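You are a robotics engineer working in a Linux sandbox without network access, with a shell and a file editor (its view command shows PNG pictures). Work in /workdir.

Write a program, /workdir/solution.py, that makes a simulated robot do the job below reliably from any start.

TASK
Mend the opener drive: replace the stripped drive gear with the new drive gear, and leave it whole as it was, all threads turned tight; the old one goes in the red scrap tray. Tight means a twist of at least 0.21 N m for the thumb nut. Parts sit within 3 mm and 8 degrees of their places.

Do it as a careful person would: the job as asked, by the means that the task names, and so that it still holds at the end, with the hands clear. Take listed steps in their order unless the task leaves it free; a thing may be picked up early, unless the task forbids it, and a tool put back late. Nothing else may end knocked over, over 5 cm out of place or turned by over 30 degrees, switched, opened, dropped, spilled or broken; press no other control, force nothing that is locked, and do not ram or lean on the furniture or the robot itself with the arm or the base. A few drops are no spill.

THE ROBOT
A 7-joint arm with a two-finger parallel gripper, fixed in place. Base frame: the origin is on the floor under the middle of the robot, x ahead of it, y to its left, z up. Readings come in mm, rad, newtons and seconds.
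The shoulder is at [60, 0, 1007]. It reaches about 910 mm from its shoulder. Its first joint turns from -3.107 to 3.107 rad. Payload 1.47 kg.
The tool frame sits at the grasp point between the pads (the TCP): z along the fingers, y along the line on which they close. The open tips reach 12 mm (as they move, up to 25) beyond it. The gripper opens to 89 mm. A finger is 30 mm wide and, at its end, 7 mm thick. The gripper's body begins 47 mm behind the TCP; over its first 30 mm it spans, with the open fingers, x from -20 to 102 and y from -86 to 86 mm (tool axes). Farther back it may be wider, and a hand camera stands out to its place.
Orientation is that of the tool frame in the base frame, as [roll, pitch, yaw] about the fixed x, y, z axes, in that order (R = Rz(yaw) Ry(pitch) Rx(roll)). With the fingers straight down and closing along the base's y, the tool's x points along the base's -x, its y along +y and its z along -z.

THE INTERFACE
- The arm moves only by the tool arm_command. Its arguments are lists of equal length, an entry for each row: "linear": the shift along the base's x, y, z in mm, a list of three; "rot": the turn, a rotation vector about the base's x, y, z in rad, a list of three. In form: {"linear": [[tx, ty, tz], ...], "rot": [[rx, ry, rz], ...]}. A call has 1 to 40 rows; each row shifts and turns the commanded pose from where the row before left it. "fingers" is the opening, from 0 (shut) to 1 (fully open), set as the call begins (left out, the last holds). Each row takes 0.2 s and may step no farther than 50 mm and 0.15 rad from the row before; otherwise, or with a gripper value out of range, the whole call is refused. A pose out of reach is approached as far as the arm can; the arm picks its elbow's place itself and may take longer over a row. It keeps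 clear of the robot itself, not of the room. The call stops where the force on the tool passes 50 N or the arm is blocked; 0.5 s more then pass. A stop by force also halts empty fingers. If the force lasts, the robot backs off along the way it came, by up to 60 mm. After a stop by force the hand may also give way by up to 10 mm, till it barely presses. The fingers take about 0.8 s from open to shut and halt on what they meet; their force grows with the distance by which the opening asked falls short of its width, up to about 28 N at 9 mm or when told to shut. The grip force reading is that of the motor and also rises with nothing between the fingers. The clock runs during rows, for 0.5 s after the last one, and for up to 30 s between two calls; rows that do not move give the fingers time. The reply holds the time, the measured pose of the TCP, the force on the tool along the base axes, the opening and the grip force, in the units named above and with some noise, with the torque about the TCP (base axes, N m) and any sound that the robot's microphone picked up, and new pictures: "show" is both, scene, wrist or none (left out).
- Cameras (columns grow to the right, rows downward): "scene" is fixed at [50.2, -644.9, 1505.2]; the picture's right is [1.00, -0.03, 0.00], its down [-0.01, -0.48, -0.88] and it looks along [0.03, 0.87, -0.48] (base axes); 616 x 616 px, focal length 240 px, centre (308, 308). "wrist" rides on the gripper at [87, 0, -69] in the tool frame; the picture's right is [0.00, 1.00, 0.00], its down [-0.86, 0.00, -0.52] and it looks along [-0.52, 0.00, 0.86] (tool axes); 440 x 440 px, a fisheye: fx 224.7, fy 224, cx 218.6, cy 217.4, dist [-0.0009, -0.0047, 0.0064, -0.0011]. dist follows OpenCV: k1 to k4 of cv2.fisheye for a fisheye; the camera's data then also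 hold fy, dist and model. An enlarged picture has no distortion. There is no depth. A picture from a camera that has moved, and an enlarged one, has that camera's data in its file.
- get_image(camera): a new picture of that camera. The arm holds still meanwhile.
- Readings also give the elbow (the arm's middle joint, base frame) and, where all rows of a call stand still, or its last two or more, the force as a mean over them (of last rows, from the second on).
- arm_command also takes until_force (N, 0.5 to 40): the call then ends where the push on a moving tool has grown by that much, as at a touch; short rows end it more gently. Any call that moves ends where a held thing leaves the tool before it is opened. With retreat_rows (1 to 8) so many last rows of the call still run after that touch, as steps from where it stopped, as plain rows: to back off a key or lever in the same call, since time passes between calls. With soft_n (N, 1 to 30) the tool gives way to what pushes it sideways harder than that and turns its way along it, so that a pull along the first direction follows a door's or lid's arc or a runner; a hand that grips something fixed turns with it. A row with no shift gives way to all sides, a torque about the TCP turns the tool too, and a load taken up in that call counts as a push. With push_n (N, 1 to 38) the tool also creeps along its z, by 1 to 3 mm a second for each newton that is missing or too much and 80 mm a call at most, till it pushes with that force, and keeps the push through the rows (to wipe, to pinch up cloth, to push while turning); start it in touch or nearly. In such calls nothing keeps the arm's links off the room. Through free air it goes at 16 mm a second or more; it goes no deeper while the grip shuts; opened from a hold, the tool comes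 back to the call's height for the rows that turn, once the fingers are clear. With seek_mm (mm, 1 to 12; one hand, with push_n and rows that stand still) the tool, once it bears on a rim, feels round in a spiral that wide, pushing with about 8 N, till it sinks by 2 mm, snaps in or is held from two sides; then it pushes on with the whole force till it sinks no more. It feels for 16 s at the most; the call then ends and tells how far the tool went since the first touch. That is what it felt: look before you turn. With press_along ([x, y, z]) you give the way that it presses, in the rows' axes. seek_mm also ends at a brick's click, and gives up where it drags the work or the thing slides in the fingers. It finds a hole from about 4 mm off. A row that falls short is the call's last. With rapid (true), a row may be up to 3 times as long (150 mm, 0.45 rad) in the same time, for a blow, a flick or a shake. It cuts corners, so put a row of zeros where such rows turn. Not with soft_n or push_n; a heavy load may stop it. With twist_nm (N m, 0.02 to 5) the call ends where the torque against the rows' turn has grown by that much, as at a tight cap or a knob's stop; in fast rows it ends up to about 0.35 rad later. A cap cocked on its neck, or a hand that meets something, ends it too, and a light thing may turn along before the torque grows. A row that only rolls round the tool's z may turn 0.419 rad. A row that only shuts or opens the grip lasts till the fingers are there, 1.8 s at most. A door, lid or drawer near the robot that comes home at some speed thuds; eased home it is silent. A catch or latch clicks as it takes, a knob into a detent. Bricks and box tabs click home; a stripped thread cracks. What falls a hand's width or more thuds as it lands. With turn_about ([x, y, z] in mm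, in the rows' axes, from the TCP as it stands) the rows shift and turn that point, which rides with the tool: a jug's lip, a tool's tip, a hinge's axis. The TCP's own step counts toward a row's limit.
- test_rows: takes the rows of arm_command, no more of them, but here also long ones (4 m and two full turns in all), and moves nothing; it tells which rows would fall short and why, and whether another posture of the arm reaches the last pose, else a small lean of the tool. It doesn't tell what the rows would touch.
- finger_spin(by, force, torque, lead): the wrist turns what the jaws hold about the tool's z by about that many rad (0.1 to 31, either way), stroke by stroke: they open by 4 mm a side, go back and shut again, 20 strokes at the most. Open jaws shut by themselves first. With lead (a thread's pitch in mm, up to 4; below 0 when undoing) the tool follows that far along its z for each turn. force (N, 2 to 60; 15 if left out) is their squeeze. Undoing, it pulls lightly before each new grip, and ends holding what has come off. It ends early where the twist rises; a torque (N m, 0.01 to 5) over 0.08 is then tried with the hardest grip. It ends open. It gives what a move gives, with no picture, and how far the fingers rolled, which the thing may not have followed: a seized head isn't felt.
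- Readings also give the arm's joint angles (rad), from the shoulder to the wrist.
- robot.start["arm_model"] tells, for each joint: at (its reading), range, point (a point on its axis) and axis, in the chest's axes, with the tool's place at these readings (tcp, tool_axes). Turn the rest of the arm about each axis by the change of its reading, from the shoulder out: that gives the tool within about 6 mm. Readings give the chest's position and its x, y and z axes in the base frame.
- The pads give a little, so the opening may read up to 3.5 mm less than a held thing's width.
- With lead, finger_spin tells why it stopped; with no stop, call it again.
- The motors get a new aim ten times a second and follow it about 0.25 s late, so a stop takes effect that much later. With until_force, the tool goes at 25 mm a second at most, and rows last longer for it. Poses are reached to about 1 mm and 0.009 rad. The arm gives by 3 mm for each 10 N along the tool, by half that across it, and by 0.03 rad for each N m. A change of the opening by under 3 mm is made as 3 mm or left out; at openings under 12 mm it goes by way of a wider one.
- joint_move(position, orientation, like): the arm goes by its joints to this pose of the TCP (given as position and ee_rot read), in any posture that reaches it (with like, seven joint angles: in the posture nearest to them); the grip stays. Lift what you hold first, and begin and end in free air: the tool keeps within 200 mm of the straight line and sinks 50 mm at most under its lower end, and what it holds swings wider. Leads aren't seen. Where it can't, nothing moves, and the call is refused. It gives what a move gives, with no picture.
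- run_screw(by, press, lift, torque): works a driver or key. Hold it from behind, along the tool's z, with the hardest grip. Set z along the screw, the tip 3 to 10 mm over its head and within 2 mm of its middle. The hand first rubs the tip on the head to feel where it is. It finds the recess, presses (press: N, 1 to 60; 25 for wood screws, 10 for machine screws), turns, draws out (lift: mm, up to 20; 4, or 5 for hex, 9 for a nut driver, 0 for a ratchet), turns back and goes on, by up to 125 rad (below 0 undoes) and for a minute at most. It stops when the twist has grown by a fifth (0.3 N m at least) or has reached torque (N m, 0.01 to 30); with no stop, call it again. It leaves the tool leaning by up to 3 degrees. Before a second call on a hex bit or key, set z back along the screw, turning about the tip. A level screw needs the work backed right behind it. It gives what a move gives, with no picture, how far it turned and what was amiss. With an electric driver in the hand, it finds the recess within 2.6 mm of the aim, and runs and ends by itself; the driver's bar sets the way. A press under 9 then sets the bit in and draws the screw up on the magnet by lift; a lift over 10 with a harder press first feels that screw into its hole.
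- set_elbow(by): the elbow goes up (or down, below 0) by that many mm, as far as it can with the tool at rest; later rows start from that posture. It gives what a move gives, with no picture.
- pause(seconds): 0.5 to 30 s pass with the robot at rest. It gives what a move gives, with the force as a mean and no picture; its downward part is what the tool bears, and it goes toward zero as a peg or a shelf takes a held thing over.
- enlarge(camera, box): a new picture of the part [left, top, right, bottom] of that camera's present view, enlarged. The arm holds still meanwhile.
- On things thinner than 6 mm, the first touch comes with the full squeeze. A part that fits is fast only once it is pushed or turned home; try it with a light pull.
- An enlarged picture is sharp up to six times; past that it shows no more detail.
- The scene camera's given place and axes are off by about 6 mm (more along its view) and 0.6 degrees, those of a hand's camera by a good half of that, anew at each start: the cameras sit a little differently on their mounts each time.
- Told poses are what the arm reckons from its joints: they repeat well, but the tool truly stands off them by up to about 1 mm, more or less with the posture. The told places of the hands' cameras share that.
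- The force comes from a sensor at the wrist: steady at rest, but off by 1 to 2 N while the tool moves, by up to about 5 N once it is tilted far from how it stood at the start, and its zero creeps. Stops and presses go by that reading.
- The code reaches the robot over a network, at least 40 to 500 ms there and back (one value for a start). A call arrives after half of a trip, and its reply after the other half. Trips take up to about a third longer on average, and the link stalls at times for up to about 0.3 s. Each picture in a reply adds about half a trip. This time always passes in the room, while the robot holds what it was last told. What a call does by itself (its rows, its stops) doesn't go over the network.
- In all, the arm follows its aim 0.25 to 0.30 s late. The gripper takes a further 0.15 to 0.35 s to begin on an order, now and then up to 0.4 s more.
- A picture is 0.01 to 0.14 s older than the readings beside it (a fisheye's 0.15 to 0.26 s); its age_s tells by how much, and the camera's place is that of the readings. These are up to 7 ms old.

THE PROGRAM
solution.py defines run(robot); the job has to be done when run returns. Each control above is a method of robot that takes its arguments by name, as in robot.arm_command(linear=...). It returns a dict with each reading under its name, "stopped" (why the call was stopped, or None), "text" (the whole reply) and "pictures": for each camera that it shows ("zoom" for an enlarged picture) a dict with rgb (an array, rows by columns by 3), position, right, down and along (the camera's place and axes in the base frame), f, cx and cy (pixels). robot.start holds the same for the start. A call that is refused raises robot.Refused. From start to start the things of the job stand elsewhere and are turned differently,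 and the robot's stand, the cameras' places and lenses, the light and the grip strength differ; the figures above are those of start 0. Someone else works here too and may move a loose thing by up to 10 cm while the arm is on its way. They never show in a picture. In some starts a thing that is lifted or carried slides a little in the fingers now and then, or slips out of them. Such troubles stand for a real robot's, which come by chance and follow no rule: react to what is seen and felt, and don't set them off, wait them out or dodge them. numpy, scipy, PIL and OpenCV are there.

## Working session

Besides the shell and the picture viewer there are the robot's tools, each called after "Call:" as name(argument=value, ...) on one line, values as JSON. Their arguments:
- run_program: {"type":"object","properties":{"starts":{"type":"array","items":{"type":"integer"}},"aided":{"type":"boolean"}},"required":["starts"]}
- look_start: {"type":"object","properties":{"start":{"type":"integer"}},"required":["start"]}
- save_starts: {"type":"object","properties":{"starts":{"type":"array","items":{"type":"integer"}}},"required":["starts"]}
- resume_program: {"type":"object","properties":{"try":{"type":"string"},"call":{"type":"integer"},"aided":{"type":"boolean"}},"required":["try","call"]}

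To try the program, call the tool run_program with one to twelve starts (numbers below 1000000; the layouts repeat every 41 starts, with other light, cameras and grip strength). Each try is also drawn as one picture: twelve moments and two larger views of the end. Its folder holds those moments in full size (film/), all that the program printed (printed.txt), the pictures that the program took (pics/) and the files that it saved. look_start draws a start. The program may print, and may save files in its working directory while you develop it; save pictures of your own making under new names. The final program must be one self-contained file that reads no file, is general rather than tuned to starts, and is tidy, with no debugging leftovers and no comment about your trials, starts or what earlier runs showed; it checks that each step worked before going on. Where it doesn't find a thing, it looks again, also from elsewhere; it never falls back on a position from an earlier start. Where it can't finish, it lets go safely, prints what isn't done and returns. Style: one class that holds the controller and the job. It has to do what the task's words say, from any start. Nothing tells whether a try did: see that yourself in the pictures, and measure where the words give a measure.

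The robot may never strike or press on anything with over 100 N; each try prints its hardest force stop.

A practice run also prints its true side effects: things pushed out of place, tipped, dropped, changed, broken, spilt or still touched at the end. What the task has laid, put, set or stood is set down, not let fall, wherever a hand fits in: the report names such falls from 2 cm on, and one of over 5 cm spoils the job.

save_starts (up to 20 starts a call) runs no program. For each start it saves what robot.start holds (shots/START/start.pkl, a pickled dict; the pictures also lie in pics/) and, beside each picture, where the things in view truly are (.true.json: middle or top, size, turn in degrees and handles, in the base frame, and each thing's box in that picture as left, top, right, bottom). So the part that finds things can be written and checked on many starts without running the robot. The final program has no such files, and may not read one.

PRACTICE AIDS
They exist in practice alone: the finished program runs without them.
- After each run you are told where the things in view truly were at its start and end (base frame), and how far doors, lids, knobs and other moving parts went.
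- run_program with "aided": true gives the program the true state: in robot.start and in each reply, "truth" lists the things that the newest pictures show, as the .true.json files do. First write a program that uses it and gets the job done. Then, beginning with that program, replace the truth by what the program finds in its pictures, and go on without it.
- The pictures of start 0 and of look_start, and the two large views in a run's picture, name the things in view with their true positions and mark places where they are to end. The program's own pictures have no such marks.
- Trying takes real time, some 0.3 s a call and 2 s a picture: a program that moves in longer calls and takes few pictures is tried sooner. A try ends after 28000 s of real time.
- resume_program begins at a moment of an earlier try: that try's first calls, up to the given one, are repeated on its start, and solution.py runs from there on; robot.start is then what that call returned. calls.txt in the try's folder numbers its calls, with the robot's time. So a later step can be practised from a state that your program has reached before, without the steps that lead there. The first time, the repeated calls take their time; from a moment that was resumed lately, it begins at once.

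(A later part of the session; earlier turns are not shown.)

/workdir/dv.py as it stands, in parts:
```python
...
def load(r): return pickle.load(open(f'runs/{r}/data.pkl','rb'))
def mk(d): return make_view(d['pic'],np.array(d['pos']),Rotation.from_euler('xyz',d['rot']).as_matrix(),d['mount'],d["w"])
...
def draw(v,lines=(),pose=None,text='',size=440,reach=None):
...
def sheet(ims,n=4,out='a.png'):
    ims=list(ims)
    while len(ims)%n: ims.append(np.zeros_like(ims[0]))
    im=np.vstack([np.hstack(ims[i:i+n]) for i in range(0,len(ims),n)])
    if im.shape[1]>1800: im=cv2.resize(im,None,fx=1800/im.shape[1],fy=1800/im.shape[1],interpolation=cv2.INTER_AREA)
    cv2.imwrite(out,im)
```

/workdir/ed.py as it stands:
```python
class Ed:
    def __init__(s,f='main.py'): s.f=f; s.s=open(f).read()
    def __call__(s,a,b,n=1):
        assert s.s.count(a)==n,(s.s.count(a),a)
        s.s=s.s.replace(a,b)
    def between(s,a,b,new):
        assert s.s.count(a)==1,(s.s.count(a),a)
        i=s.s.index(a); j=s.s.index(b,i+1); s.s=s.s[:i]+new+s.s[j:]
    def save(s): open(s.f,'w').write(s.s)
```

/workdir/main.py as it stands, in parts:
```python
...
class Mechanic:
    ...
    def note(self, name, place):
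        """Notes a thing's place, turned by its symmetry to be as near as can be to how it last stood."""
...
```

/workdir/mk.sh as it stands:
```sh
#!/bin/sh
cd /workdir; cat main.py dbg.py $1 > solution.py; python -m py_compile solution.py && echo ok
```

Call:
resume_program(try="027_start19", call=204, aided=true)

```text
start 19: the program ran to its end; ended at 506 s after 140 calls; force stops 0; side effects: none; picture: runs/031_start19/film.png
truly, at the start (base frame, mm): new drive gear middle [553.0, 450.0, 758.0], turned -59.0 degrees; shaft bracket middle [453.0, 537.0, 830.0], turned -45.0 degrees; limit gear middle [453.0, 537.0, 844.0], turned -45.0 degrees; thumb nut middle [453.0, 537.0, 858.0], turned -45.0 degrees; stripped drive gear middle [453.0, 537.0, 804.0], turned -45.0 degrees; scrap top [267.0, 595.0, 744.0], turned -43.0 degrees; red scrap tray middle [267.0, 595.0, 755.0], turned -43.0 degrees
truly, at the end (base frame, mm): new drive gear middle [553.0, 450.0, 758.0], turned -59.0 degrees; bronze bushing middle [452.0, 537.0, 829.0], turned -45.0 degrees; shaft bracket middle [465.0, 361.0, 745.0], turned -45.0 degrees; limit gear middle [374.0, 421.0, 748.0], turned -143.0 degrees; thumb nut middle [362.0, 488.0, 746.0], turned -141.0 degrees; stripped drive gear middle [453.0, 537.0, 804.0], turned -45.0 degrees; scrap top [267.0, 595.0, 744.0], turned -43.0 degrees; red scrap tray middle [267.0, 595.0, 755.0], turned -43.0 degrees
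The drive is mended and the stripped gear is in the scrap tray.
END t 506.2 calls 140 views 59
```

```bash
cd /workdir; grep -E "< plan_grasp|< approach|until_force|fingers, 0.00|< pick|< inspect P|measure_hold T|plan_rest|< set_down" runs/031_start19/log.txt | sed 's/  */ /g' | cut -c1-170 | head -40
```

```text
 < inspect P([385.33 488.17 757.19] yaw 0.7 tilt 30.6 sc 0.65) ERR [ 3.3 -3.93 9.07] yaw 0.2 tilt 30.6 vs 34 cpu 0.2
 < plan_grasp (0.42, 0.12, -5.00, 6.00) cpu 0.7
 < approach None cpu 0.9
 < pick False cpu 0.9
 < inspect P([385.84 487.99 757.82] yaw 1.4 tilt 30.4 sc 0.72) ERR [ 3.79 -4.11 9.73] yaw 0.9 tilt 30.4 vs 34 cpu 0.2
 < plan_grasp (0.42, 0.12, -5.00, 6.00) cpu 0.6
 < approach None cpu 0.8
 < pick False cpu 0.8
 < inspect P([385.88 487.76 758.04] yaw 1.2 tilt 31.1 sc 0.71) ERR [ 3.91 -4.34 9.89] yaw 0.7 tilt 31.1 vs 34 cpu 0.2
 < plan_grasp (0.42, 0.12, -5.00, 6.00) cpu 0.6
 < approach None cpu 0.8
 < pick False cpu 0.8
 < inspect P([385.78 488.99 756.08] yaw 95.0 tilt 90.0 sc 0.59) ERR [-0.92 3.96 1.08] yaw 4.5 tilt 90.0 vs 34 cpu 0.2
 < plan_grasp (1.66, 0.35, 0.00, 0.00) cpu 0.0
 < approach None cpu 0.2
 < pick False cpu 0.2
 < inspect P([381.32 491.89 748.48] yaw 1.1 tilt 30.5 sc 0.66) ERR [-0.67 -0.46 0.38] yaw 0.6 tilt 30.5 vs 34 cpu 0.2
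 < plan_grasp (0.55, 0.12, -10.00, 6.00) cpu 0.6
 < inspect P([381.51 492.05 749.33] yaw 1.9 tilt 34.1 sc 0.82) ERR [-0.09 -0.09 0.95] yaw 1.4 tilt 34.1 vs 34 cpu 0.2
 < approach (0.55, 0.12, -10.00, 6.00) cpu 0.8
 . 105 t447 [ 1.08 0.69 -49.23] [-0. 0. 0.] ((until_force, 8)) -> [381.6, 491.1, 779.6] F [0.3, 0.2, 1.8] T 0.0 w 44.1 q7 -2.368 q3 0.426 
 . 106 t448 [ 0. 0. -1.03] [-0. -0. -0.] ((until_force, 8)) -> [381.3, 491.4, 779.4] F [-0.6, -0.6, 4.2] T 0.01 w 44.1 q7 -2.368 q3 0.426 
 . 107 t450 [0. 0. 0.] [0. 0. 0.] ((fingers, 0.00)) -> [380.0, 492.9, 780.4] F [-1.8, 1.1, 4.3] T 0.01 w 31.9 q7 -2.367 q3 0.429 
 < pick True cpu 0.8
 > plan_rest () t457 call 111
 < plan_rest (0.42, 0.00) cpu 0.0
 . 116 t467 [ 0. 0. -38.] [-0. -0. -0.] ((until_force, 6)) -> [367.8, 425.9, 785.2] F [-0.1, 0.3, 0.1] T -0.01 w 31.9 q7 -0.843 q3 0.225 
 . 117 t468 [0. 0. 0.31] [0. 0. 0.] ((until_force, 6)) -> [368.2, 426.1, 785.9] F [-0.1, 0.4, 0.0] T -0.02 w 31.9 q7 -0.845 q3 0.225 
 . 118 t470 [ 0. 0. -20.] [0. 0. 0.] ((until_force, 3)) -> [367.9, 426.3, 774.7] F [-0.3, 0.5, 0.6] T 0.01 w 31.9 q7 -0.829 q3 0.222 stopped in row 11: the force on the t
 > plan_rest () t470 call 118
 < plan_rest (0.42, 0.00) cpu 0.0
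 < set_down True cpu 0.3
 . 123 t480 [ 0. 0. -51.86] [-0. -0. -0.] ((until_force, 8)) -> [453.2, 537.1, 851.8] F [0.0, 0.4, 0.2] T -0.01 w 47.9 q7 -1.285 q3 0.339 
 . 124 t482 [0. 0. 0.] [0. 0. 0.] ((fingers, 0.00)) -> [452.5, 536.8, 851.8] F [-0.2, 0.0, 0.1] T -0.01 w 36.1 q7 -1.285 q3 0.34 
 < pick True cpu 0.0
 < measure_hold True ERR [ 0.01 -0.52 0.23] yaw 0.0 tilt 0.3 vs 0 hold P([-0.72 -0.59 26.77] yaw 179.8 tilt 179.5 sc -1.00) pitch -0.009 cpu 0.2
 > plan_rest () t486 call 128
 < plan_rest (-0.01, 0.00) cpu 0.0
 . 134 t496 [ 0. 0. -38.] [-0. 0. -0.] ((until_force, 6)) -> [464.0, 360.0, 778.5] F [-0.2, 0.3, -0.7] T 0.0 w 36.1 q7 -1.491 q3 0.295 
 . 135 t497 [0. 0.32 0.09] [-0. -0. -0.] ((until_force, 6)) -> [463.9, 360.1, 778.7] F [-0.3, 0.3, -0.7] T 0.01 w 36.1 q7 -1.491 q3 0.295 
```

```bash
cd /workdir; python - <<'E'
from ed import Ed
rep=Ed()
rep('''            if place is None:
                break
            self.note(name, place)
''','''            if place is None:
                self.misses.append(heading)
                break
            self.note(name, place)
''')
rep.save()
E
cp main.py main_v7.py; ./mk.sh
```

```text
ok
```

Call:
run_program(starts=[82,83,84,85,86,87,88,89,90,91,92,93], aided=true)

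```text
start 82: the program ran to its end; ended at 788 s after 463 calls; force stops 0; side effects: none; picture: runs/032_start82/film.png
truly, at the start (base frame, mm): new drive gear middle [592.0, 390.0, 758.0], turned -156.0 degrees; shaft bracket middle [488.0, 502.0, 830.0], turned -45.0 degrees; limit gear middle [488.0, 502.0, 844.0], turned -45.0 degrees; thumb nut middle [488.0, 502.0, 858.0], turned -45.0 degrees; stripped drive gear middle [488.0, 502.0, 804.0], turned -45.0 degrees; scrap top [313.0, 592.0, 744.0], turned -68.0 degrees; red scrap tray middle [313.0, 592.0, 755.0], turned -68.0 degrees
truly, at the end (base frame, mm): new drive gear middle [488.0, 502.0, 804.0], turned 135.0 degrees; shaft bracket middle [488.0, 503.0, 830.0], turned -46.0 degrees; limit gear middle [487.0, 502.0, 844.0], turned -48.0 degrees; thumb nut middle [488.0, 502.0, 858.0], turned -178.0 degrees; stripped drive gear middle [312.0, 594.0, 762.0], turned -45.0 degrees; scrap top [313.0, 592.0, 744.0], turned -68.0 degrees; red scrap tray middle [313.0, 592.0, 755.0], turned -68.0 degrees; leaflet middle [588.0, 717.0, 873.0], turned -38.0 degrees
The drive is mended and the stripped gear is in the scrap tray.
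END t 787.8 calls 463 views 60

start 83: the program ran to its end; ended at 832 s after 447 calls; force stops 0; side effects: none; picture: runs/032_start83/film.png
truly, at the start (base frame, mm): new drive gear middle [530.0, -29.0, 758.0], turned 78.0 degrees; shaft bracket middle [650.0, 10.0, 830.0], turned -90.0 degrees; limit gear middle [650.0, 10.0, 844.0], turned -90.0 degrees; thumb nut middle [650.0, 10.0, 858.0], turned -90.0 degrees; stripped drive gear middle [650.0, 10.0, 804.0], turned -90.0 degrees; scrap top [618.0, 247.0, 744.0], turned -84.0 degrees; red scrap tray middle [618.0, 247.0, 755.0], turned -84.0 degrees; seed fence middle [534.0, 475.0, 763.0], turned -90.0 degrees
truly, at the end (base frame, mm): new drive gear middle [650.0, 10.0, 804.0], turned -90.0 degrees; shaft bracket middle [650.0, 10.0, 830.0], turned -90.0 degrees; limit gear middle [650.0, 10.0, 844.0], turned -93.0 degrees; thumb nut middle [650.0, 10.0, 858.0], turned 103.0 degrees; stripped drive gear middle [620.0, 250.0, 762.0], turned -90.0 degrees; scrap top [618.0, 247.0, 744.0], turned -84.0 degrees; red scrap tray middle [618.0, 247.0, 755.0], turned -84.0 degrees; leaflet middle [949.0, 56.0, 873.0], turned -100.0 degrees
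The drive is mended and the stripped gear is in the scrap tray.
END t 831.3 calls 447 views 59

start 84: the program ran to its end; ended at 752 s after 431 calls; force stops 0; side effects: none; picture: runs/032_start84/film.png
truly, at the start (base frame, mm): new drive gear middle [510.0, 308.0, 758.0], turned -130.0 degrees; shaft bracket middle [417.0, 431.0, 830.0], turned -45.0 degrees; limit gear middle [417.0, 431.0, 844.0], turned -45.0 degrees; thumb nut middle [417.0, 431.0, 858.0], turned -45.0 degrees; stripped drive gear middle [417.0, 431.0, 804.0], turned -45.0 degrees; scrap top [266.0, 560.0, 744.0], turned -19.0 degrees; seed fence middle [6.0, 678.0, 763.0], turned -45.0 degrees; seed fence middle [36.0, 708.0, 763.0], turned -45.0 degrees; feeder perch middle [69.0, 741.0, 771.0], turned -45.0 degrees; feeder perch middle [99.0, 771.0, 771.0], turned -45.0 degrees; red scrap tray middle [266.0, 560.0, 755.0], turned -19.0 degrees
truly, at the end (base frame, mm): new drive gear middle [417.0, 432.0, 804.0], turned 136.0 degrees; shaft bracket middle [417.0, 432.0, 830.0], turned -45.0 degrees; limit gear middle [417.0, 432.0, 844.0], turned -47.0 degrees; thumb nut middle [417.0, 431.0, 858.0], turned 6.0 degrees; stripped drive gear middle [265.0, 558.0, 762.0], turned -45.0 degrees; scrap top [266.0, 560.0, 744.0], turned -19.0 degrees; red scrap tray middle [266.0, 560.0, 755.0], turned -19.0 degrees
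The drive is mended and the stripped gear is in the scrap tray.
END t 752.0 calls 431 views 58

start 85: the program ran to its end; ended at 710 s after 442 calls; force stops 0; side effects: none; picture: runs/032_start85/film.png
truly, at the start (base frame, mm): new drive gear middle [480.0, 197.0, 758.0], turned 42.0 degrees; shaft bracket middle [417.0, 361.0, 830.0], turned -45.0 degrees; limit gear middle [417.0, 361.0, 844.0], turned -45.0 degrees; thumb nut middle [417.0, 361.0, 858.0], turned -45.0 degrees; stripped drive gear middle [417.0, 361.0, 804.0], turned -45.0 degrees; scrap top [208.0, 432.0, 744.0], turned -44.0 degrees; red scrap tray middle [208.0, 432.0, 755.0], turned -44.0 degrees
truly, at the end (base frame, mm): new drive gear middle [418.0, 361.0, 804.0], turned -45.0 degrees; shaft bracket middle [418.0, 361.0, 830.0], turned -45.0 degrees; limit gear middle [417.0, 361.0, 844.0], turned -46.0 degrees; thumb nut middle [417.0, 361.0, 858.0], turned 49.0 degrees; stripped drive gear middle [207.0, 433.0, 762.0], turned -45.0 degrees; scrap top [208.0, 432.0, 744.0], turned -44.0 degrees; red scrap tray middle [208.0, 432.0, 755.0], turned -44.0 degrees; leaflet middle [530.0, 552.0, 873.0], turned -29.0 degrees
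The drive is mended and the stripped gear is in the scrap tray.
END t 710.1 calls 442 views 58

start 86: the program ran to its end; ended at 751 s after 450 calls; force stops 0; side effects: none; picture: runs/032_start86/film.png
truly, at the start (base frame, mm): new drive gear middle [505.0, 230.0, 758.0], turned -52.0 degrees; shaft bracket middle [453.0, 396.0, 830.0], turned -45.0 degrees; limit gear middle [453.0, 396.0, 844.0], turned -45.0 degrees; thumb nut middle [453.0, 396.0, 858.0], turned -45.0 degrees; stripped drive gear middle [453.0, 396.0, 804.0], turned -45.0 degrees; scrap top [322.0, 544.0, 744.0], turned -17.0 degrees; red scrap tray middle [322.0, 544.0, 755.0], turned -17.0 degrees; seed fence middle [42.0, 643.0, 763.0], turned -45.0 degrees; feeder perch middle [105.0, 706.0, 771.0], turned -45.0 degrees; seed fence middle [71.0, 672.0, 763.0], turned -45.0 degrees
truly, at the end (base frame, mm): new drive gear middle [453.0, 396.0, 804.0], turned 135.0 degrees; shaft bracket middle [452.0, 396.0, 830.0], turned -45.0 degrees; limit gear middle [452.0, 397.0, 844.0], turned -46.0 degrees; thumb nut middle [453.0, 396.0, 858.0], turned -31.0 degrees; stripped drive gear middle [320.0, 545.0, 762.0], turned -45.0 degrees; scrap top [322.0, 544.0, 744.0], turned -17.0 degrees; red scrap tray middle [322.0, 544.0, 755.0], turned -17.0 degrees
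The drive is mended and the stripped gear is in the scrap tray.
END t 750.4 calls 450 views 59

start 87: the program ran to its end; ended at 714 s after 460 calls; force stops 0; side effects: none; picture: runs/032_start87/film.png
truly, at the start (base frame, mm): new drive gear middle [587.0, 347.0, 758.0], turned -128.0 degrees; shaft bracket middle [417.0, 431.0, 830.0], turned -45.0 degrees; limit gear middle [417.0, 431.0, 844.0], turned -45.0 degrees; thumb nut middle [417.0, 431.0, 858.0], turned -45.0 degrees; stripped drive gear middle [417.0, 431.0, 804.0], turned -45.0 degrees; scrap top [274.0, 560.0, 744.0], turned -45.0 degrees; seed fence middle [6.0, 678.0, 763.0], turned -45.0 degrees; seed fence middle [36.0, 708.0, 763.0], turned -45.0 degrees; feeder perch middle [69.0, 741.0, 771.0], turned -45.0 degrees
truly, at the end (base frame, mm): new drive gear middle [417.0, 431.0, 804.0], turned 135.0 degrees; shaft bracket middle [418.0, 431.0, 830.0], turned -46.0 degrees; limit gear middle [417.0, 432.0, 844.0], turned -48.0 degrees; thumb nut middle [417.0, 431.0, 858.0], turned 4.0 degrees; stripped drive gear middle [276.0, 558.0, 762.0], turned -45.0 degrees; scrap top [274.0, 560.0, 744.0], turned -45.0 degrees; red scrap tray middle [274.0, 560.0, 755.0], turned -45.0 degrees; leaflet middle [474.0, 642.0, 873.0], turned -45.0 degrees
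The drive is mended and the stripped gear is in the scrap tray.
END t 714.1 calls 460 views 59

start 88: the program ran to its end; ended at 755 s after 456 calls; force stops 0; side effects: none; picture: runs/032_start88/film.png
truly, at the start (base frame, mm): new drive gear middle [635.0, 415.0, 758.0], turned -11.0 degrees; shaft bracket middle [488.0, 502.0, 830.0], turned -45.0 degrees; limit gear middle [488.0, 502.0, 844.0], turned -45.0 degrees; thumb nut middle [488.0, 502.0, 858.0], turned -45.0 degrees; stripped drive gear middle [488.0, 502.0, 804.0], turned -45.0 degrees; scrap top [330.0, 571.0, 744.0], turned -43.0 degrees; seed fence middle [77.0, 749.0, 763.0], turned -45.0 degrees; seed fence middle [107.0, 779.0, 763.0], turned -45.0 degrees; feeder perch middle [140.0, 812.0, 771.0], turned -45.0 degrees; red scrap tray middle [330.0, 571.0, 755.0], turned -43.0 degrees
truly, at the end (base frame, mm): new drive gear middle [488.0, 502.0, 804.0], turned -45.0 degrees; shaft bracket middle [488.0, 502.0, 830.0], turned -45.0 degrees; limit gear middle [488.0, 502.0, 844.0], turned -46.0 degrees; thumb nut middle [488.0, 502.0, 858.0], turned -160.0 degrees; stripped drive gear middle [332.0, 569.0, 762.0], turned -45.0 degrees; scrap top [330.0, 571.0, 744.0], turned -43.0 degrees; red scrap tray middle [330.0, 571.0, 755.0], turned -43.0 degrees; leaflet middle [605.0, 753.0, 873.0], turned -52.0 degrees
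The drive is mended and the stripped gear is in the scrap tray.
END t 755.2 calls 456 views 63

start 89: the program ran to its end; ended at 700 s after 451 calls; force stops 0; side effects: none; picture: runs/032_start89/film.png
truly, at the start (base frame, mm): new drive gear middle [462.0, 333.0, 758.0], turned 1.0 degrees; shaft bracket middle [382.0, 467.0, 830.0], turned -45.0 degrees; limit gear middle [382.0, 467.0, 844.0], turned -45.0 degrees; thumb nut middle [382.0, 467.0, 858.0], turned -45.0 degrees; stripped drive gear middle [382.0, 467.0, 804.0], turned -45.0 degrees; scrap top [225.0, 585.0, 744.0], turned -46.0 degrees; leaflet middle [502.0, 625.0, 873.0], turned -33.0 degrees
truly, at the end (base frame, mm): new drive gear middle [382.0, 467.0, 804.0], turned -45.0 degrees; shaft bracket middle [382.0, 467.0, 830.0], turned -46.0 degrees; limit gear middle [382.0, 467.0, 844.0], turned -49.0 degrees; thumb nut middle [382.0, 467.0, 858.0], turned -41.0 degrees; stripped drive gear middle [226.0, 583.0, 762.0], turned -45.0 degrees; scrap top [225.0, 585.0, 744.0], turned -46.0 degrees; red scrap tray middle [225.0, 585.0, 755.0], turned -46.0 degrees; leaflet middle [502.0, 625.0, 873.0], turned -33.0 degrees
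The drive is mended and the stripped gear is in the scrap tray.
END t 700.2 calls 451 views 58

start 90: the program ran to its end; ended at 663 s after 450 calls; force stops 0; side effects: none; picture: runs/032_start90/film.png
truly, at the start (base frame, mm): new drive gear middle [429.0, 368.0, 758.0], turned 37.0 degrees; shaft bracket middle [346.0, 502.0, 830.0], turned -45.0 degrees; limit gear middle [346.0, 502.0, 844.0], turned -45.0 degrees; thumb nut middle [346.0, 502.0, 858.0], turned -45.0 degrees; stripped drive gear middle [346.0, 502.0, 804.0], turned -45.0 degrees; scrap top [186.0, 624.0, 744.0], turned -28.0 degrees; red scrap tray middle [186.0, 624.0, 755.0], turned -28.0 degrees
truly, at the end (base frame, mm): new drive gear middle [347.0, 502.0, 804.0], turned -46.0 degrees; shaft bracket middle [346.0, 503.0, 830.0], turned -45.0 degrees; limit gear middle [346.0, 502.0, 844.0], turned -46.0 degrees; thumb nut middle [346.0, 502.0, 858.0], turned -9.0 degrees; stripped drive gear middle [184.0, 624.0, 762.0], turned -45.0 degrees; scrap top [186.0, 624.0, 744.0], turned -28.0 degrees; red scrap tray middle [186.0, 624.0, 755.0], turned -28.0 degrees
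The drive is mended and the stripped gear is in the scrap tray.
END t 663.4 calls 450 views 58

start 91: the program ran to its end; ended at 790 s after 490 calls; force stops 0; side effects: none; picture: runs/032_start91/film.png
truly, at the start (base frame, mm): new drive gear middle [432.0, 359.0, 758.0], turned -92.0 degrees; shaft bracket middle [346.0, 502.0, 830.0], turned -45.0 degrees; limit gear middle [346.0, 502.0, 844.0], turned -45.0 degrees; thumb nut middle [346.0, 502.0, 858.0], turned -45.0 degrees; stripped drive gear middle [346.0, 502.0, 804.0], turned -45.0 degrees; scrap top [196.0, 656.0, 744.0], turned -24.0 degrees
truly, at the end (base frame, mm): new drive gear middle [346.0, 502.0, 804.0], turned 135.0 degrees; shaft bracket middle [347.0, 502.0, 830.0], turned -45.0 degrees; limit gear middle [346.0, 502.0, 844.0], turned -46.0 degrees; thumb nut middle [346.0, 502.0, 858.0], turned 77.0 degrees; stripped drive gear middle [194.0, 654.0, 762.0], turned -45.0 degrees; scrap top [196.0, 656.0, 744.0], turned -24.0 degrees; red scrap tray middle [196.0, 656.0, 755.0], turned -24.0 degrees; leaflet middle [426.0, 737.0, 873.0], turned -43.0 degrees
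The drive is mended and the stripped gear is in the scrap tray.
END t 789.5 calls 490 views 74

start 92: the program ran to its end; ended at 733 s after 458 calls; force stops 0; side effects: none; picture: runs/032_start92/film.png
truly, at the start (base frame, mm): new drive gear middle [581.0, 419.0, 758.0], turned 144.0 degrees; shaft bracket middle [453.0, 537.0, 830.0], turned -45.0 degrees; limit gear middle [453.0, 537.0, 844.0], turned -45.0 degrees; thumb nut middle [453.0, 537.0, 858.0], turned -45.0 degrees; stripped drive gear middle [453.0, 537.0, 804.0], turned -45.0 degrees; scrap top [312.0, 673.0, 744.0], turned -60.0 degrees
truly, at the end (base frame, mm): new drive gear middle [453.0, 538.0, 804.0], turned -45.0 degrees; shaft bracket middle [453.0, 538.0, 830.0], turned -45.0 degrees; limit gear middle [453.0, 538.0, 844.0], turned -48.0 degrees; thumb nut middle [453.0, 537.0, 858.0], turned -167.0 degrees; stripped drive gear middle [304.0, 651.0, 762.0], turned -45.0 degrees; scrap top [312.0, 673.0, 744.0], turned -60.0 degrees; red scrap tray middle [312.0, 673.0, 755.0], turned -60.0 degrees; leaflet middle [604.0, 724.0, 873.0], turned -58.0 degrees
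The drive is mended and the stripped gear is in the scrap tray.
END t 732.6 calls 458 views 59

start 93: the program ran to its end; ended at 787 s after 466 calls; force stops 0; side effects: none; picture: runs/032_start93/film.png
truly, at the start (base frame, mm): new drive gear middle [524.0, 443.0, 758.0], turned -73.0 degrees; shaft bracket middle [417.0, 573.0, 830.0], turned -45.0 degrees; thumb nut middle [417.0, 573.0, 858.0], turned -45.0 degrees; stripped drive gear middle [417.0, 573.0, 804.0], turned -45.0 degrees; scrap top [209.0, 693.0, 744.0], turned -46.0 degrees
truly, at the end (base frame, mm): new drive gear middle [417.0, 573.0, 804.0], turned 136.0 degrees; shaft bracket middle [417.0, 574.0, 830.0], turned -45.0 degrees; limit gear middle [417.0, 573.0, 844.0], turned -93.0 degrees; thumb nut middle [417.0, 573.0, 858.0], turned -66.0 degrees; stripped drive gear middle [210.0, 678.0, 762.0], turned -45.0 degrees; scrap top [209.0, 693.0, 744.0], turned -46.0 degrees; leaflet middle [552.0, 703.0, 873.0], turned -45.0 degrees; red scrap tray middle [209.0, 693.0, 755.0], turned -46.0 degrees
The drive is mended and the stripped gear is in the scrap tray.
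END t 787.3 calls 466 views 63
```

```bash
cd /workdir; python an.py '032*' | grep -vE " lean | cal | low |slide 2 calls" | cut -c1-200; awk '/> bring \(limit, put_on/{f=1} f{print} /> bring \(nut, put_on/{exit}' runs/032_start93/log.txt | grep -E "< |^ *\. " | sed 's/  */ /g' | cut -c1-180
```

```text
===== runs/032_start82 ['END t 787.8 calls 463 views 60']
   216 !        (limit, None     < set_down RAISED InterruptedError()
===== runs/032_start83 ['END t 831.3 calls 447 views 59']
     4 !                         < drive_in False  cpu 4.1
    55 !                         < sight False TRUE [618.0, 247.0, 755.0] tilt 0 cpu 1.0
   173 err      (nut, None       < measure_hold True ERR [-0.8  -0.39  2.2 ] yaw 0.3 tilt 4.2 vs 4 hold P([-0.13 -0.36 26.88] yaw -100.0 tilt 175.8 sc -1.00) pitch 0.073 cpu 0.2
===== runs/032_start84 ['END t 752.0 calls 431 views 58']
   307 err      (old, scrap      < measure_hold True ERR [-0.48 -0.39  2.9 ] yaw -0.8 tilt 0.9 vs 0 hold P([ 0.89 -0.01 48.69] yaw -179.8 tilt 179.2 sc -1.00) pitch 0.015 cpu 0.1
   383 err      (new, put_on     < measure_hold True ERR [-0.   -0.33  2.4 ] yaw -0.5 tilt 0.3 vs 0 hold P([ 0.37  0.03 48.3 ] yaw 6.4 tilt 179.6 sc -1.00) pitch -0.005 cpu 0.2
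   616 err      (nut, put_on     < measure_hold True ERR [ 0.21 -0.94  2.33] yaw -0.8 tilt 0.2 vs 0 hold P([ 0.49  0.06 26.27] yaw -58.5 tilt 179.8 sc -1.00) pitch 0.004 cpu 0.2
===== runs/032_start85 ['END t 710.1 calls 442 views 58']
===== runs/032_start86 ['END t 750.4 calls 450 views 59']
    51 !                         < sight False TRUE [322.0, 544.0, 755.0] tilt 0 cpu 0.3
===== runs/032_start87 ['END t 714.1 calls 460 views 59']
    50 !                         < sight False TRUE [274.0, 560.0, 755.0] tilt 0 cpu 0.3
===== runs/032_start88 ['END t 755.2 calls 456 views 63']
   164 lowhold  (nut, None       ~ fit P([489.72 501.89 876.2 ] yaw -139.1 tilt 2.7 sc 0.61)
   289 !        (bush, None      < inspect None TRUE [370.0, 445.0, 746.0] tilt 0 cpu 0.2
   293 !        (bush, None      < inspect None TRUE [370.0, 445.0, 746.0] tilt 0 cpu 0.2
   459 !        (bush, put_on    < inspect None TRUE [601.0, 299.0, 747.0] tilt 0 cpu 0.3
   461 !        (bush, put_on    < pick False  cpu 0.6
===== runs/032_start89 ['END t 700.2 calls 451 views 58']
===== runs/032_start90 ['END t 663.4 calls 450 views 58']
   157 err      (nut, None       < measure_hold True ERR [0.58 0.07 1.58] yaw -0.0 tilt 1.8 vs 3 hold P([-0.59 -0.28 27.41] yaw -48.4 tilt 178.3 sc -1.00) pitch -0.026 cpu 0.2
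===== runs/032_start91 ['END t 789.5 calls 490 views 74']
   488 err      (bracket, put_on < inspect P([332.22 341.31 742.48] yaw 134.4 tilt 0.9 sc 0.83) ERR [-0.72  1.25  2.48] yaw -0.6 tilt 0.9 vs 0 cpu 0.2
   527 slide 5 calls (bracket, put_on < slide_on True  cpu 0.2
   624 !        (nut, put_on     < pick False  cpu 0.5
   637 !        (nut, put_on     < inspect None TRUE [163.0, 542.0, 746.0] tilt 0 cpu 0.2
   641 !        (nut, put_on     < inspect None TRUE [163.0, 542.0, 746.0] tilt 0 cpu 0.2
   645 !        (nut, put_on     < inspect None TRUE [163.0, 542.0, 746.0] tilt 0 cpu 0.2
   649 !        (nut, put_on     < inspect None TRUE [163.0, 542.0, 746.0] tilt 0 cpu 0.2
   653 !        (nut, put_on     < inspect None TRUE [163.0, 542.0, 746.0] tilt 0 cpu 0.2
   654 err      (nut, put_on     < sight False ERR [ 55.65 -77.33  -0.34] yaw 4.2 tilt 0.0 vs 0 cpu 1.0
   681 lowhold  (nut, put_on     ~ fit P([159.78 531.6  887.84] yaw 165.6 tilt 92.6 sc 0.53)
   682 err      (nut, put_on     < measure_hold False ERR [1.47 7.29 8.7 ] yaw 3.2 tilt 90.0 vs 0 hold P([19.62  0.   17.9 ] yaw -90.0 tilt 83.2 sc -1.00) pitch 1.690 cpu 0.2
   712 !        (nut, put_on     < inspect None TRUE [239.0, 436.0, 746.0] tilt 0 cpu 0.2
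   714 !        (nut, put_on     < pick False  cpu 0.2
===== runs/032_start92 ['END t 732.6 calls 458 views 59']
    53 !                         < sight False TRUE [312.0, 673.0, 755.0] tilt 0 cpu 0.3
===== runs/032_start93 ['END t 787.3 calls 466 views 63']
   155 err      (nut, None       < measure_hold True ERR [ 1.26  0.04 -0.17] yaw 0.8 tilt 2.6 vs 3 hold P([ 0.69  0.44 27.57] yaw -41.1 tilt 177.2 sc -1.00) pitch 0.049 cpu 0.2
   202 text     (limit, None     . 159 t254 [ -q7 -1.155 q3 0.271  stopped in row 6: the held thing left the tool; the commanded pose is now the measured one ['heard: thud']
   203 !        (limit, None     < set_down RAISED InterruptedError()
   632 !        (nut, put_on     < pick RAISED InterruptedError()
 . 315 t516 [-107.67 -84.13 0. ] [ 0. 0. -0.] ((fingers, 0.49)) -> [310.2, 487.7, 902.7] F [0.2, -0.2, -0.1] T 0.03 w 43.9 q7 -1.141 q3 0.445 
 . elbow [310.3, 487.7, 902.7] [0.7, 0.347, 0.445, 1.822, -0.178, 1.009, -1.143]
 < inspect P([310.01 488. 739.76] yaw -11.8 tilt 0.0 sc 0.85) ERR [ 1.01 -1. -0.24] yaw 0.7 tilt 0.0 vs 0 cpu 0.2
 < sight True ERR [ 1.01 -1. -0.24] yaw 0.7 tilt 0.0 vs 0 cpu 0.3
 < locate None cpu 0.3
 < plan_grasp (-0.60, 0.00, 0.00, 0.00) cpu 0.3
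 . 320 t521 [-0.18 -0.06 0. ] [0. 0. 0.18] ((fingers, 0.49)) -> [310.3, 487.7, 902.9] F [0.2, 0.0, -0.4] T 0.01 w 43.9 q7 -1.316 q3 0.475 
 . elbow [310.2, 487.8, 902.9] [0.677, 0.351, 0.473, 1.822, -0.188, 1.009, -1.314]
 . 322 t524 [ 0. 0. -86.01] [-0. 0. -0.] () -> [309.8, 487.6, 816.5] F [0.3, -0.3, -0.1] T 0.02 w 43.9 q7 -1.255 q3 0.435 
 < inspect P([310.32 487.94 739.76] yaw -34.4 tilt 0.0 sc 0.92) ERR [ 1.32 -1.06 -0.24] yaw 0.6 tilt 0.0 vs 0 cpu 0.2
 < approach (-0.60, 0.00, 0.00, 0.00) cpu 0.5
 . 325 t529 [ 0.31 -0.06 -50. ] [-0. 0. 0.] ((until_force, 8)) -> [310.3, 487.8, 767.2] F [0.2, -0.1, -0.4] T 0.03 w 43.9 q7 -1.218 q3 0.396 
 . 326 t531 [0. 0. 0.] [0. 0. 0.] ((fingers, 0.00)) -> [310.3, 488.1, 767.7] F [0.3, 0.1, 0.3] T 0.02 w 30.8 q7 -1.222 q3 0.398 
 . 327 t536 [ 0. 0. 136.98] [-0. 0. -0.] () -> [310.3, 487.7, 905.6] F [-0.4, -0.3, -0.4] T 0.02 w 30.8 q7 -1.311 q3 0.496 
 . 328 t537 [ 0. 0. -1.24] [0. 0. 0.] () -> [310.1, 487.4, 904.0] F [0.0, -0.2, -0.6] T 0.01 w 30.8 q7 -1.311 q3 0.494 
 < pick True cpu 0.5
 < measure_hold True ERR [ 1.16 -1. 0.27] yaw -0.4 tilt 0.6 vs 1 hold P([ 0.34 0.5 27.82] yaw -180.0 tilt 179.5 sc -1.00) pitch 0.008 cpu 0.2
 . 331 t541 [107.26 83.82 -0. ] [-0.01 -0.01 -0.18] () -> [417.4, 572.2, 904.4] F [0.0, -0.1, -0.6] T 0.01 w 30.8 q7 -1.222 q3 0.38 
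 . elbow [417.4, 572.0, 904.3] [0.806, 0.84, 0.38, 1.037, -0.293, 1.316, -1.222]
 < measure_hold True ERR [ 1.44 -0.72 -0.61] yaw 0.6 tilt 0.3 vs 0 hold P([ 0.36 0.2 28.01] yaw 179.9 tilt 179.4 sc -1.00) pitch 0.010 cpu 0.2
 . 335 t546 [ 0.2 0.22 -4.95] [-0. -0. -0.] () -> [417.4, 571.7, 899.0] F [0.6, -0.5, -0.4] T 0.01 w 30.8 q7 -1.213 q3 0.377 
 . 336 t550 [ 0. 0. -37.71] [ 0. -0. -0.] ((until_force, 10)) -> [417.6, 572.0, 863.8] F [-0.2, -1.9, 2.9] T 0.02 w 30.8 q7 -1.204 q3 0.372 
 < slide_on True cpu 0.0
 . 337 t551 [0. 0. 0.] [0. 0. 0.] ((fingers, 0.49)) -> [417.7, 572.2, 861.1] F [0.3, 0.1, -0.2] T 0.02 w 43.9 q7 -1.204 q3 0.372 
 . 338 t553 [ 0. 0. 41.64] [ 0. 0. -0.] () -> [417.5, 572.1, 903.2] F [0.4, -0.4, -0.5] T 0.01 w 43.9 q7 -1.215 q3 0.379 
 . 339 t554 [0.08 0.21 0. ] [0.01 0.01 0. ] ((fingers, 1.00)) -> [417.6, 572.0, 903.2] F [0.5, -0.6, -0.6] T 0.01 w 88.8 q7 -1.218 q3 0.382 
 . elbow [417.6, 572.0, 903.2] [0.803, 0.84, 0.382, 1.04, -0.291, 1.311, -1.218]
 < on_shaft P([418.08 572.5 835.68] yaw -44.7 tilt 0.3 sc 0.66) ERR [ 1.1 -0.53 -0.32] yaw 0.3 tilt 0.3 vs 0 cpu 0.1
 < put_on True cpu 0.3
< bring None cpu 1.3
```

```bash
cd /workdir; sed -n 618,745p runs/032_start91/log.txt | sed 's/  */ /g' | cut -c1-250 | grep -v "elbow"
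```

```text
 ~ fit P([218.71 464.62 739.56] yaw -178.9 tilt 0.1 sc 0.90)
 < inspect P([218.65 464.67 739.66] yaw -178.8 tilt 0.0 sc 0.94) ERR [-0.35 -0.33 -0.34] yaw 0.2 tilt 0.0 vs 0 cpu 0.2
 < approach (-0.79, 0.00, 0.00, 0.00) cpu 0.5
 . 352 t535 [ 0.07 -0.44 -49.93] [-0. 0. 0.] ((until_force, 8)) -> [218.0, 465.1, 765.9] F [0.1, 0.2, -0.2] T 0.0 w 42.1 q7 -1.058 q3 0.119 
 . 353 t537 [0. 0. 0.] [0. 0. 0.] ((fingers, 0.00)) -> [218.0, 465.1, 766.1] F [0.2, 0.5, -0.1] T 0.0 w 0.0 q7 -1.058 q3 0.12 
 . 354 t539 [0. 0. 0.] [0. 0. 0.] ((fingers, 0.47)) -> [218.0, 465.1, 766.1] F [0.1, 0.3, -0.2] T 0.0 w 41.8 q7 -1.058 q3 0.12 
 < pick False cpu 0.5
 > locate (nut) {'fallen': True} t539 call 354
 . 355 t542 [ 0. 0. 136.33] [-0. 0. -0.] () -> [217.9, 465.1, 903.1] F [0.2, 0.4, -0.3] T -0.01 w 41.8 q7 -1.094 q3 0.168 
 . 356 t543 [0.15 0. 0. ] [-0. -0. -0.] ((fingers, 0.47)) -> [217.9, 464.9, 902.9] F [0.1, 0.5, -0.1] T -0.01 w 41.8 q7 -1.094 q3 0.168 
 > sight (nut, [218.65 464.67 739.66], 110, (0, 30, 65, 100)) t543 call 356
 * view 56
 ~ search thumb nut (P([162.65 540.67 739.68] yaw 0.0 tilt 0.0 sc 0.95), P([138.65 420.67 739.68] yaw 0.0 tilt 0.0 sc 0.58), P([120.65 456.67 739.68] yaw 0.0 tilt 0.0 sc 0.55), P([144.65 544.67 739.68] yaw 0.0 tilt 0.0 sc 0.53))
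 ~ search thumb nut (P([314.18 502.33 769.68] yaw 0.0 tilt 0.0 sc 0.69), P([336.18 488.33 769.68] yaw 0.0 tilt 0.0 sc 0.66), P([320.18 488.33 769.68] yaw 0.0 tilt 0.0 sc 0.62), P([320.18 516.33 769.68] yaw 0.0 tilt 0.0 sc 0.59))
 ~ search thumb nut (P([284.18 506.33 804.68] yaw 0.0 tilt 0.0 sc 0.69), P([318.18 502.33 804.68] yaw 0.0 tilt 0.0 sc 0.63), P([300.18 494.33 804.68] yaw 0.0 tilt 0.0 sc 0.48), P([300.18 512.33 804.68] yaw 0.0 tilt 0.0 sc 0.36))
 ~ search thumb nut (P([256.18 514.33 839.68] yaw 0.0 tilt 0.0 sc 0.69), P([266.18 500.33 839.68] yaw 0.0 tilt 0.0 sc 0.51), P([282.18 506.33 839.68] yaw 0.0 tilt 0.0 sc 0.47), P([256.18 466.33 839.68] yaw 0.0 tilt 0.0 sc 0.26))
 > inspect (nut, P([162.65 540.67 739.68] yaw 0.0 tilt 0.0 sc 0.95)) t544 call 358
 * view 57
 ~ fit P([161.9 545.87 732.55] yaw -3.8 tilt 22.1 sc 0.41)
 < inspect None TRUE [163.0, 542.0, 746.0] tilt 0 cpu 0.2
 > inspect (nut, P([314.18 502.33 769.68] yaw 0.0 tilt 0.0 sc 0.69)) t544 call 359
 * view 58
 ~ fit P([312.35 501.68 769.81] yaw -8.1 tilt 3.7 sc 0.14)
 < inspect None TRUE [163.0, 542.0, 746.0] tilt 0 cpu 0.2
 > inspect (nut, P([256.18 514.33 839.68] yaw 0.0 tilt 0.0 sc 0.69)) t544 call 360
 * view 59
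 ~ fit P([255.7 515.49 839.93] yaw -12.1 tilt 1.6 sc 0.24)
 < inspect None TRUE [163.0, 542.0, 746.0] tilt 0 cpu 0.2
 > inspect (nut, P([284.18 506.33 804.68] yaw 0.0 tilt 0.0 sc 0.69)) t544 call 361
 * view 60
 ~ fit P([285.82 505.5 804.84] yaw -7.6 tilt 3.9 sc 0.20)
 < inspect None TRUE [163.0, 542.0, 746.0] tilt 0 cpu 0.2
 > inspect (nut, P([336.18 488.33 769.68] yaw 0.0 tilt 0.0 sc 0.66)) t544 call 362
 * view 61
 ~ fit P([336.12 488.14 770.87] yaw 5.4 tilt 3.2 sc 0.24)
 < inspect None TRUE [163.0, 542.0, 746.0] tilt 0 cpu 0.2
 < sight False ERR [ 55.65 -77.33 -0.34] yaw 4.2 tilt 0.0 vs 0 cpu 1.0
 > sight_lying (nut, [218.65 464.67 739.66], 110) t544 call 363
 * view 62
 ~ search thumb nut (P([131.15 417.17 754.4 ] yaw 60.0 tilt 0.0 sc 0.65), P([141.15 402.17 754.4 ] yaw 15.0 tilt 0.0 sc 0.63), P([158.65 547.17 754.4 ] yaw 105.0 tilt 0.0 sc 0.59), P([111.15 447.17 754.4 ] yaw -60.0 tilt 0.0 sc 0.52))
 > inspect (nut, P([160.21 541.38 754.4 ] yaw 105.0 tilt 90.0 sc 0.59)) t544 call 364
 * view 63
 ~ search thumb nut (P([164.85 547.07 754.4 ] yaw -95.0 tilt 0.0 sc 0.46), P([152.25 537.97 754.4 ] yaw -30.0 tilt 0.0 sc 0.27), P([148.75 553.37 754.4 ] yaw -145.0 tilt 0.0 sc 0.10))
 < inspect P([165.38 553.05 754.4 ] yaw -95.0 tilt 90.0 sc 0.46) ERR [1.85 5.07 8.4 ] yaw -2.0 tilt 90.0 vs 0 cpu 0.2
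 < sight_lying True cpu 0.4
 < locate None cpu 1.5
 > pick (nut) t544 call 365
 > approach (nut) t544 call 365
 > plan_grasp (nut) t544 call 365
 < plan_grasp (4.63, 0.12, 0.00, 0.00) cpu 0.0
 . 366 t550 [-54.62 71.28 0. ] [-0.11 -0.04 -0.87] ((fingers, 0.47)) -> [164.2, 536.0, 902.9] F [0.5, 0.7, 0.0] T 0.0 w 41.8 q7 -0.065 q3 0.101 
 . 367 t551 [ 0. 0. -78.93] [ 0. -0. -0.] () -> [163.8, 536.6, 824.1] F [0.3, 0.7, -0.2] T 0.0 w 41.8 q7 -0.054 q3 0.108 
 > inspect (nut, P([165.38 553.05 754.4 ] yaw 175.0 tilt 90.0 sc 0.46)) t551 call 367
 * view 64
 ~ search thumb nut (P([164.05 549.07 754.4 ] yaw -105.0 tilt 0.0 sc 0.47), P([158.45 535.07 754.4 ] yaw 170.0 tilt 0.0 sc 0.12), P([175.25 538.57 754.4 ] yaw -145.0 tilt 0.0 sc 0.09))
 < inspect P([165.61 554.87 754.4 ] yaw -105.0 tilt 90.0 sc 0.47) ERR [1.05 7.07 8.4 ] yaw 3.0 tilt 90.0 vs 0 cpu 0.2
 < approach (4.45, 0.12, 0.00, 0.00) cpu 0.2
 . 370 t556 [ -2.72 2.29 -50. ] [ 0. -0. -0.17] ((until_force, 8)) -> [161.4, 539.1, 774.4] F [0.2, 0.9, -0.1] T 0.0 w 41.8 q7 0.103 q3 0.086 
 . 371 t558 [0. 0. 0.] [0. 0. 0.] ((fingers, 0.00)) -> [161.5, 538.0, 774.5] F [0.4, 0.6, 0.2] T 0.0 w 29.9 q7 0.101 q3 0.086 
 . 372 t563 [ 0. 0. 136.72] [ 0. 0. -0.] () -> [161.5, 538.2, 909.9] F [0.1, 0.5, -0.7] T 0.0 w 29.9 q7 0.096 q3 0.115 
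 < pick True cpu 0.2
 > measure_hold () t563 call 372
 * view 65
 ~ fit P([159.78 531.6 887.84] yaw 165.6 tilt 92.6 sc 0.53)
 < measure_hold False ERR [1.47 7.29 8.7 ] yaw 3.2 tilt 90.0 vs 0 hold P([19.62 0. 17.9 ] yaw -90.0 tilt 83.2 sc -1.00) pitch 1.690 cpu 0.2
 > set_down () t564 call 374
 > plan_spot (False) t564 call 374
 > plan_rest () t564 call 374
 < plan_rest (0.12, -1.57) cpu 0.0
 < plan_spot ([228.62 444.71 739.68], -0.79, 0.12) cpu 0.3
 . 375 t568 [ 79.69 -106.1 0.02] [0. 0. 1.04] () -> [241.1, 431.7, 910.2] F [0.2, 0.5, -0.5] T 0.0 w 29.9 q7 -1.054 q3 0.164 
 > notice_moves () t568 call 375
 * view 66
 ~ search scrap tray (P([204.2 664.3 739.68] yaw 57.3 tilt 0.0 sc 0.35), P([274.2 604.3 739.68] yaw 40.1 tilt 0.0 sc 0.08), P([169.2 574.3 739.68] yaw 80.2 tilt 0.0 sc 0.06))
 < notice_moves False cpu 0.1
 . 378 t571 [ 0. 0.1 -86.02] [ 0. -0. 0.] () -> [242.1, 432.2, 824.5] F [0.2, 0.5, -0.3] T 0.0 w 29.9 q7 -1.014 q3 0.075 
 . 379 t572 [-0.65 0. 0. ] [-0. -0. 0.] () -> [241.3, 432.8, 824.3] F [0.3, 0.7, -0.3] T -0.01 w 29.9 q7 -1.011 q3 0.077 
 . 380 t574 [ 0. 0. -38.] [ 0. -0. 0.] ((until_force, 6)) -> [240.8, 432.3, 785.9] F [0.2, 0.5, -0.4] T 0.0 w 29.9 q7 -0.983 q3 0.073 
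 . 381 t577 [ 0. 0. -20.] [-0. 0. 0.] ((until_force, 3)) -> [240.9, 432.6, 774.5] F [0.0, 0.2, 0.5] T 0.0 w 29.9 q7 -0.974 q3 0.072 stopped in row 11: the force on the tool changed by as much as was asked; the commanded po 
 > plan_rest () t577 call 381
 < plan_rest (0.12, -1.57) cpu 0.0
 . 382 t579 [0. 0. 0.] [0. 0. 0.] ((fingers, 0.47)) -> [240.8, 432.6, 774.4] F [0.2, 0.6, -0.2] T 0.0 w 41.8 q7 -0.974 q3 0.072 
 . 383 t581 [ 0. 0. 128.18] [-0. 0. 0.] () -> [241.0, 432.1, 903.1] F [0.0, 0.6, -0.1] T -0.02 w 42.1 q7 -1.051 q3 0.12 
 < set_down False cpu 0.4
 > pick (nut) t581 call 383
 > approach (nut) t581 call 383
 > plan_grasp (nut) t581 call 383
 < plan_grasp (2.35, 0.12, 0.00, 0.00) cpu 0.0
 . 384 t587 [-1.38 1.39 0. ] [-0. 0. -3.14] ((fingers, 0.47)) -> [238.6, 434.7, 902.7] F [0.4, 0.4, -0.2] T 0.01 w 41.8 q7 1.833 q3 0.016 
 . 385 t588 [ 0.28 -0.31 0. ] [-0. 0. -0.] ((fingers, 0.47)) -> [238.8, 434.8, 902.7] F [0.3, 0.4, -0.4] T 0.01 w 42.1 q7 1.829 q3 0.016 
 . 386 t590 [ 0.08 -0.41 -82.5 ] [-0. -0. 0.] () -> [238.9, 434.4, 820.5] F [0.1, 0.4, -0.4] T 0.0 w 42.1 q7 1.777 q3 -0.058 
 > inspect (nut, P([224.39 448.97 754.4 ] yaw -135.2 tilt 90.0 sc 0.00)) t590 call 386
 * view 67
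 ~ search thumb nut (P([239.02 436.21 754.4 ] yaw -175.0 tilt 0.0 sc 0.24), P([237.62 451.61 754.4 ] yaw -115.0 tilt 0.0 sc 0.16), P([216.62 441.11 754.4 ] yaw 50.0 tilt 0.0 sc 0.12), P([222.92 456.51 754.4 ] yaw 35.0 tilt 0.0 sc 0.10))
 < inspect None TRUE [239.0, 436.0, 746.0] tilt 0 cpu 0.2
 < approach None cpu 0.2
 < pick False cpu 0.2
 > locate (nut) {'fallen': True} t591 call 388
 . 389 t593 [ 0. 0. 82.5] [ 0. -0. 0.] () -> [238.5, 433.3, 902.7] F [0.0, 0.3, -0.4] T 0.0 w 42.1 q7 1.834 q3 -0.056 
 . 390 t594 [0.38 0. 0. ] [-0. -0. -0.] () -> [239.5, 434.0, 902.7] F [0.2, 0.3, -0.2] T -0.01 w 42.1 q7 1.833 q3 -0.056 
 . 391 t600 [-15.09 15.17 0. ] [ 0.05 -0.05 3.14] ((fingers, 0.47)) -> [224.6, 449.3, 902.5] F [-0.1, 0.4, -0.3] T 0.0 w 42.1 q7 -1.126 q3 0.188 
 > sight (nut, [224.39 448.97 754.4 ], 110, (0, 30, 65, 100)) t600 call 391
 * view 68
 ~ search thumb nut (P([238.39 434.97 739.68] yaw 0.0 tilt 0.0 sc 1.00), P([114.39 418.97 739.68] yaw 0.0 tilt 0.0 sc 0.63), P([222.39 442.97 739.68] yaw 0.0 tilt 0.0 sc 0.63), P([144.39 408.97 739.68] yaw 0.0 tilt 0.0 sc 0.59))
 ~ search thumb nut (P([318.18 508.33 769.68] yaw 0.0 tilt 0.0 sc 0.69), P([320.18 488.33 769.68] yaw 0.0 tilt 0.0 sc 0.67), P([340.18 476.33 769.68] yaw 0.0 tilt 0.0 sc 0.60), P([334.18 496.33 769.68] yaw 0.0 tilt 0.0 sc 0.59))
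 ~ search thumb nut (P([284.18 504.33 804.68] yaw 0.0 tilt 0.0 sc 0.71), P([314.18 478.33 804.68] yaw 0.0 tilt 0.0 sc 0.63), P([292.18 490.33 804.68] yaw 0.0 tilt 0.0 sc 0.56), P([334.18 482.33 804.68] yaw 0.0 tilt 0.0 sc 0.32))
 ~ search thumb nut (P([256.18 506.33 839.68] yaw 0.0 tilt 0.0 sc 0.74), P([272.18 490.33 839.68] yaw 0.0 tilt 0.0 sc 0.68), P([288.18 492.33 839.68] yaw 0.0 tilt 0.0 sc 0.31), P([256.18 484.33 839.68] yaw 0.0 tilt 0.0 sc 0.25))
 > inspect (nut, P([238.39 434.97 739.68] yaw 0.0 tilt 0.0 sc 1.00)) t601 call 393
 * view 69
 ~ fit P([239.56 434.68 737.72] yaw -3.6 tilt 0.7 sc 0.88)
 < inspect P([238.81 435.32 739.49] yaw -3.5 tilt 0.0 sc 0.93) ERR [-0.19 -0.68 -0.51] yaw -0.5 tilt 0.0 vs 0 cpu 0.2
 < sight True ERR [-0.19 -0.68 -0.51] yaw -0.5 tilt 0.0 vs 0 cpu 0.3
 < locate None cpu 0.3
 > pick (nut) t601 call 394
 > approach (nut) t601 call 394
 > plan_grasp (nut) t601 call 394
 < plan_grasp (5.30, 0.00, 0.00, 0.00) cpu 0.3
 . 395 t603 [ 14.42 -13.65 0. ] [ 0. 0. -0.2] ((fingers, 0.47)) -> [238.2, 435.0, 902.7] F [0.2, 0.3, -0.4] T -0.01 w 42.1 q7 -0.972 q3 0.168 
 . 396 t605 [ 0.01 0. -86.49] [ 0. 0. -0.] () -> [239.0, 435.7, 816.7] F [0.1, 0.4, -0.1] T -0.01 w 42.1 q7 -0.972 q3 0.056 
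 > inspect (nut, P([238.81 435.32 739.49] yaw -138.5 tilt 0.0 sc 0.93)) t605 call 396
 * view 70
 ~ fit P([239.09 435.35 739.58] yaw -138.6 tilt 0.3 sc 0.92)
 < inspect P([238.99 435.48 739.73] yaw -138.6 tilt 0.0 sc 0.96) ERR [-0.01 -0.52 -0.27] yaw -0.6 tilt 0.0 vs 0 cpu 0.2
 < approach (5.30, 0.00, 0.00, 0.00) cpu 0.5
 . 399 t609 [ 0.17 0.16 -49.76] [-0. -0. -0.] ((until_force, 8)) -> [238.6, 435.4, 765.9] F [0.2, 0.6, -0.1] T 0.0 w 42.1 q7 -0.96 q3 0.059 
 . 400 t612 [0. 0. 0.] [0. 0. 0.] ((fingers, 0.00)) -> [238.5, 435.1, 766.2] F [-0.3, 0.5, -0.1] T 0.0 w 29.5 q7 -0.96 q3 0.059 
 . 401 t617 [ 0. 0. 136.25] [-0. 0. -0.] () -> [238.3, 435.9, 902.0] F [0.0, 0.7, -0.9] T 0.0 w 29.5 q7 -0.977 q3 0.094 
 < pick True cpu 0.5
```

```bash
cd /workdir; cat > x5.py <<'E'
from dv import *
D=load('032_start91')
ims=[draw(mk(D[k]),text=D[k]['tag']) for k in (56,57,63,64)]
sheet(ims)
E
python x5.py; grep -n "view 5[5-7]" runs/032_start91/log.txt
```

```text
617:        * view 55
629:      * view 56
635:        * view 57
```

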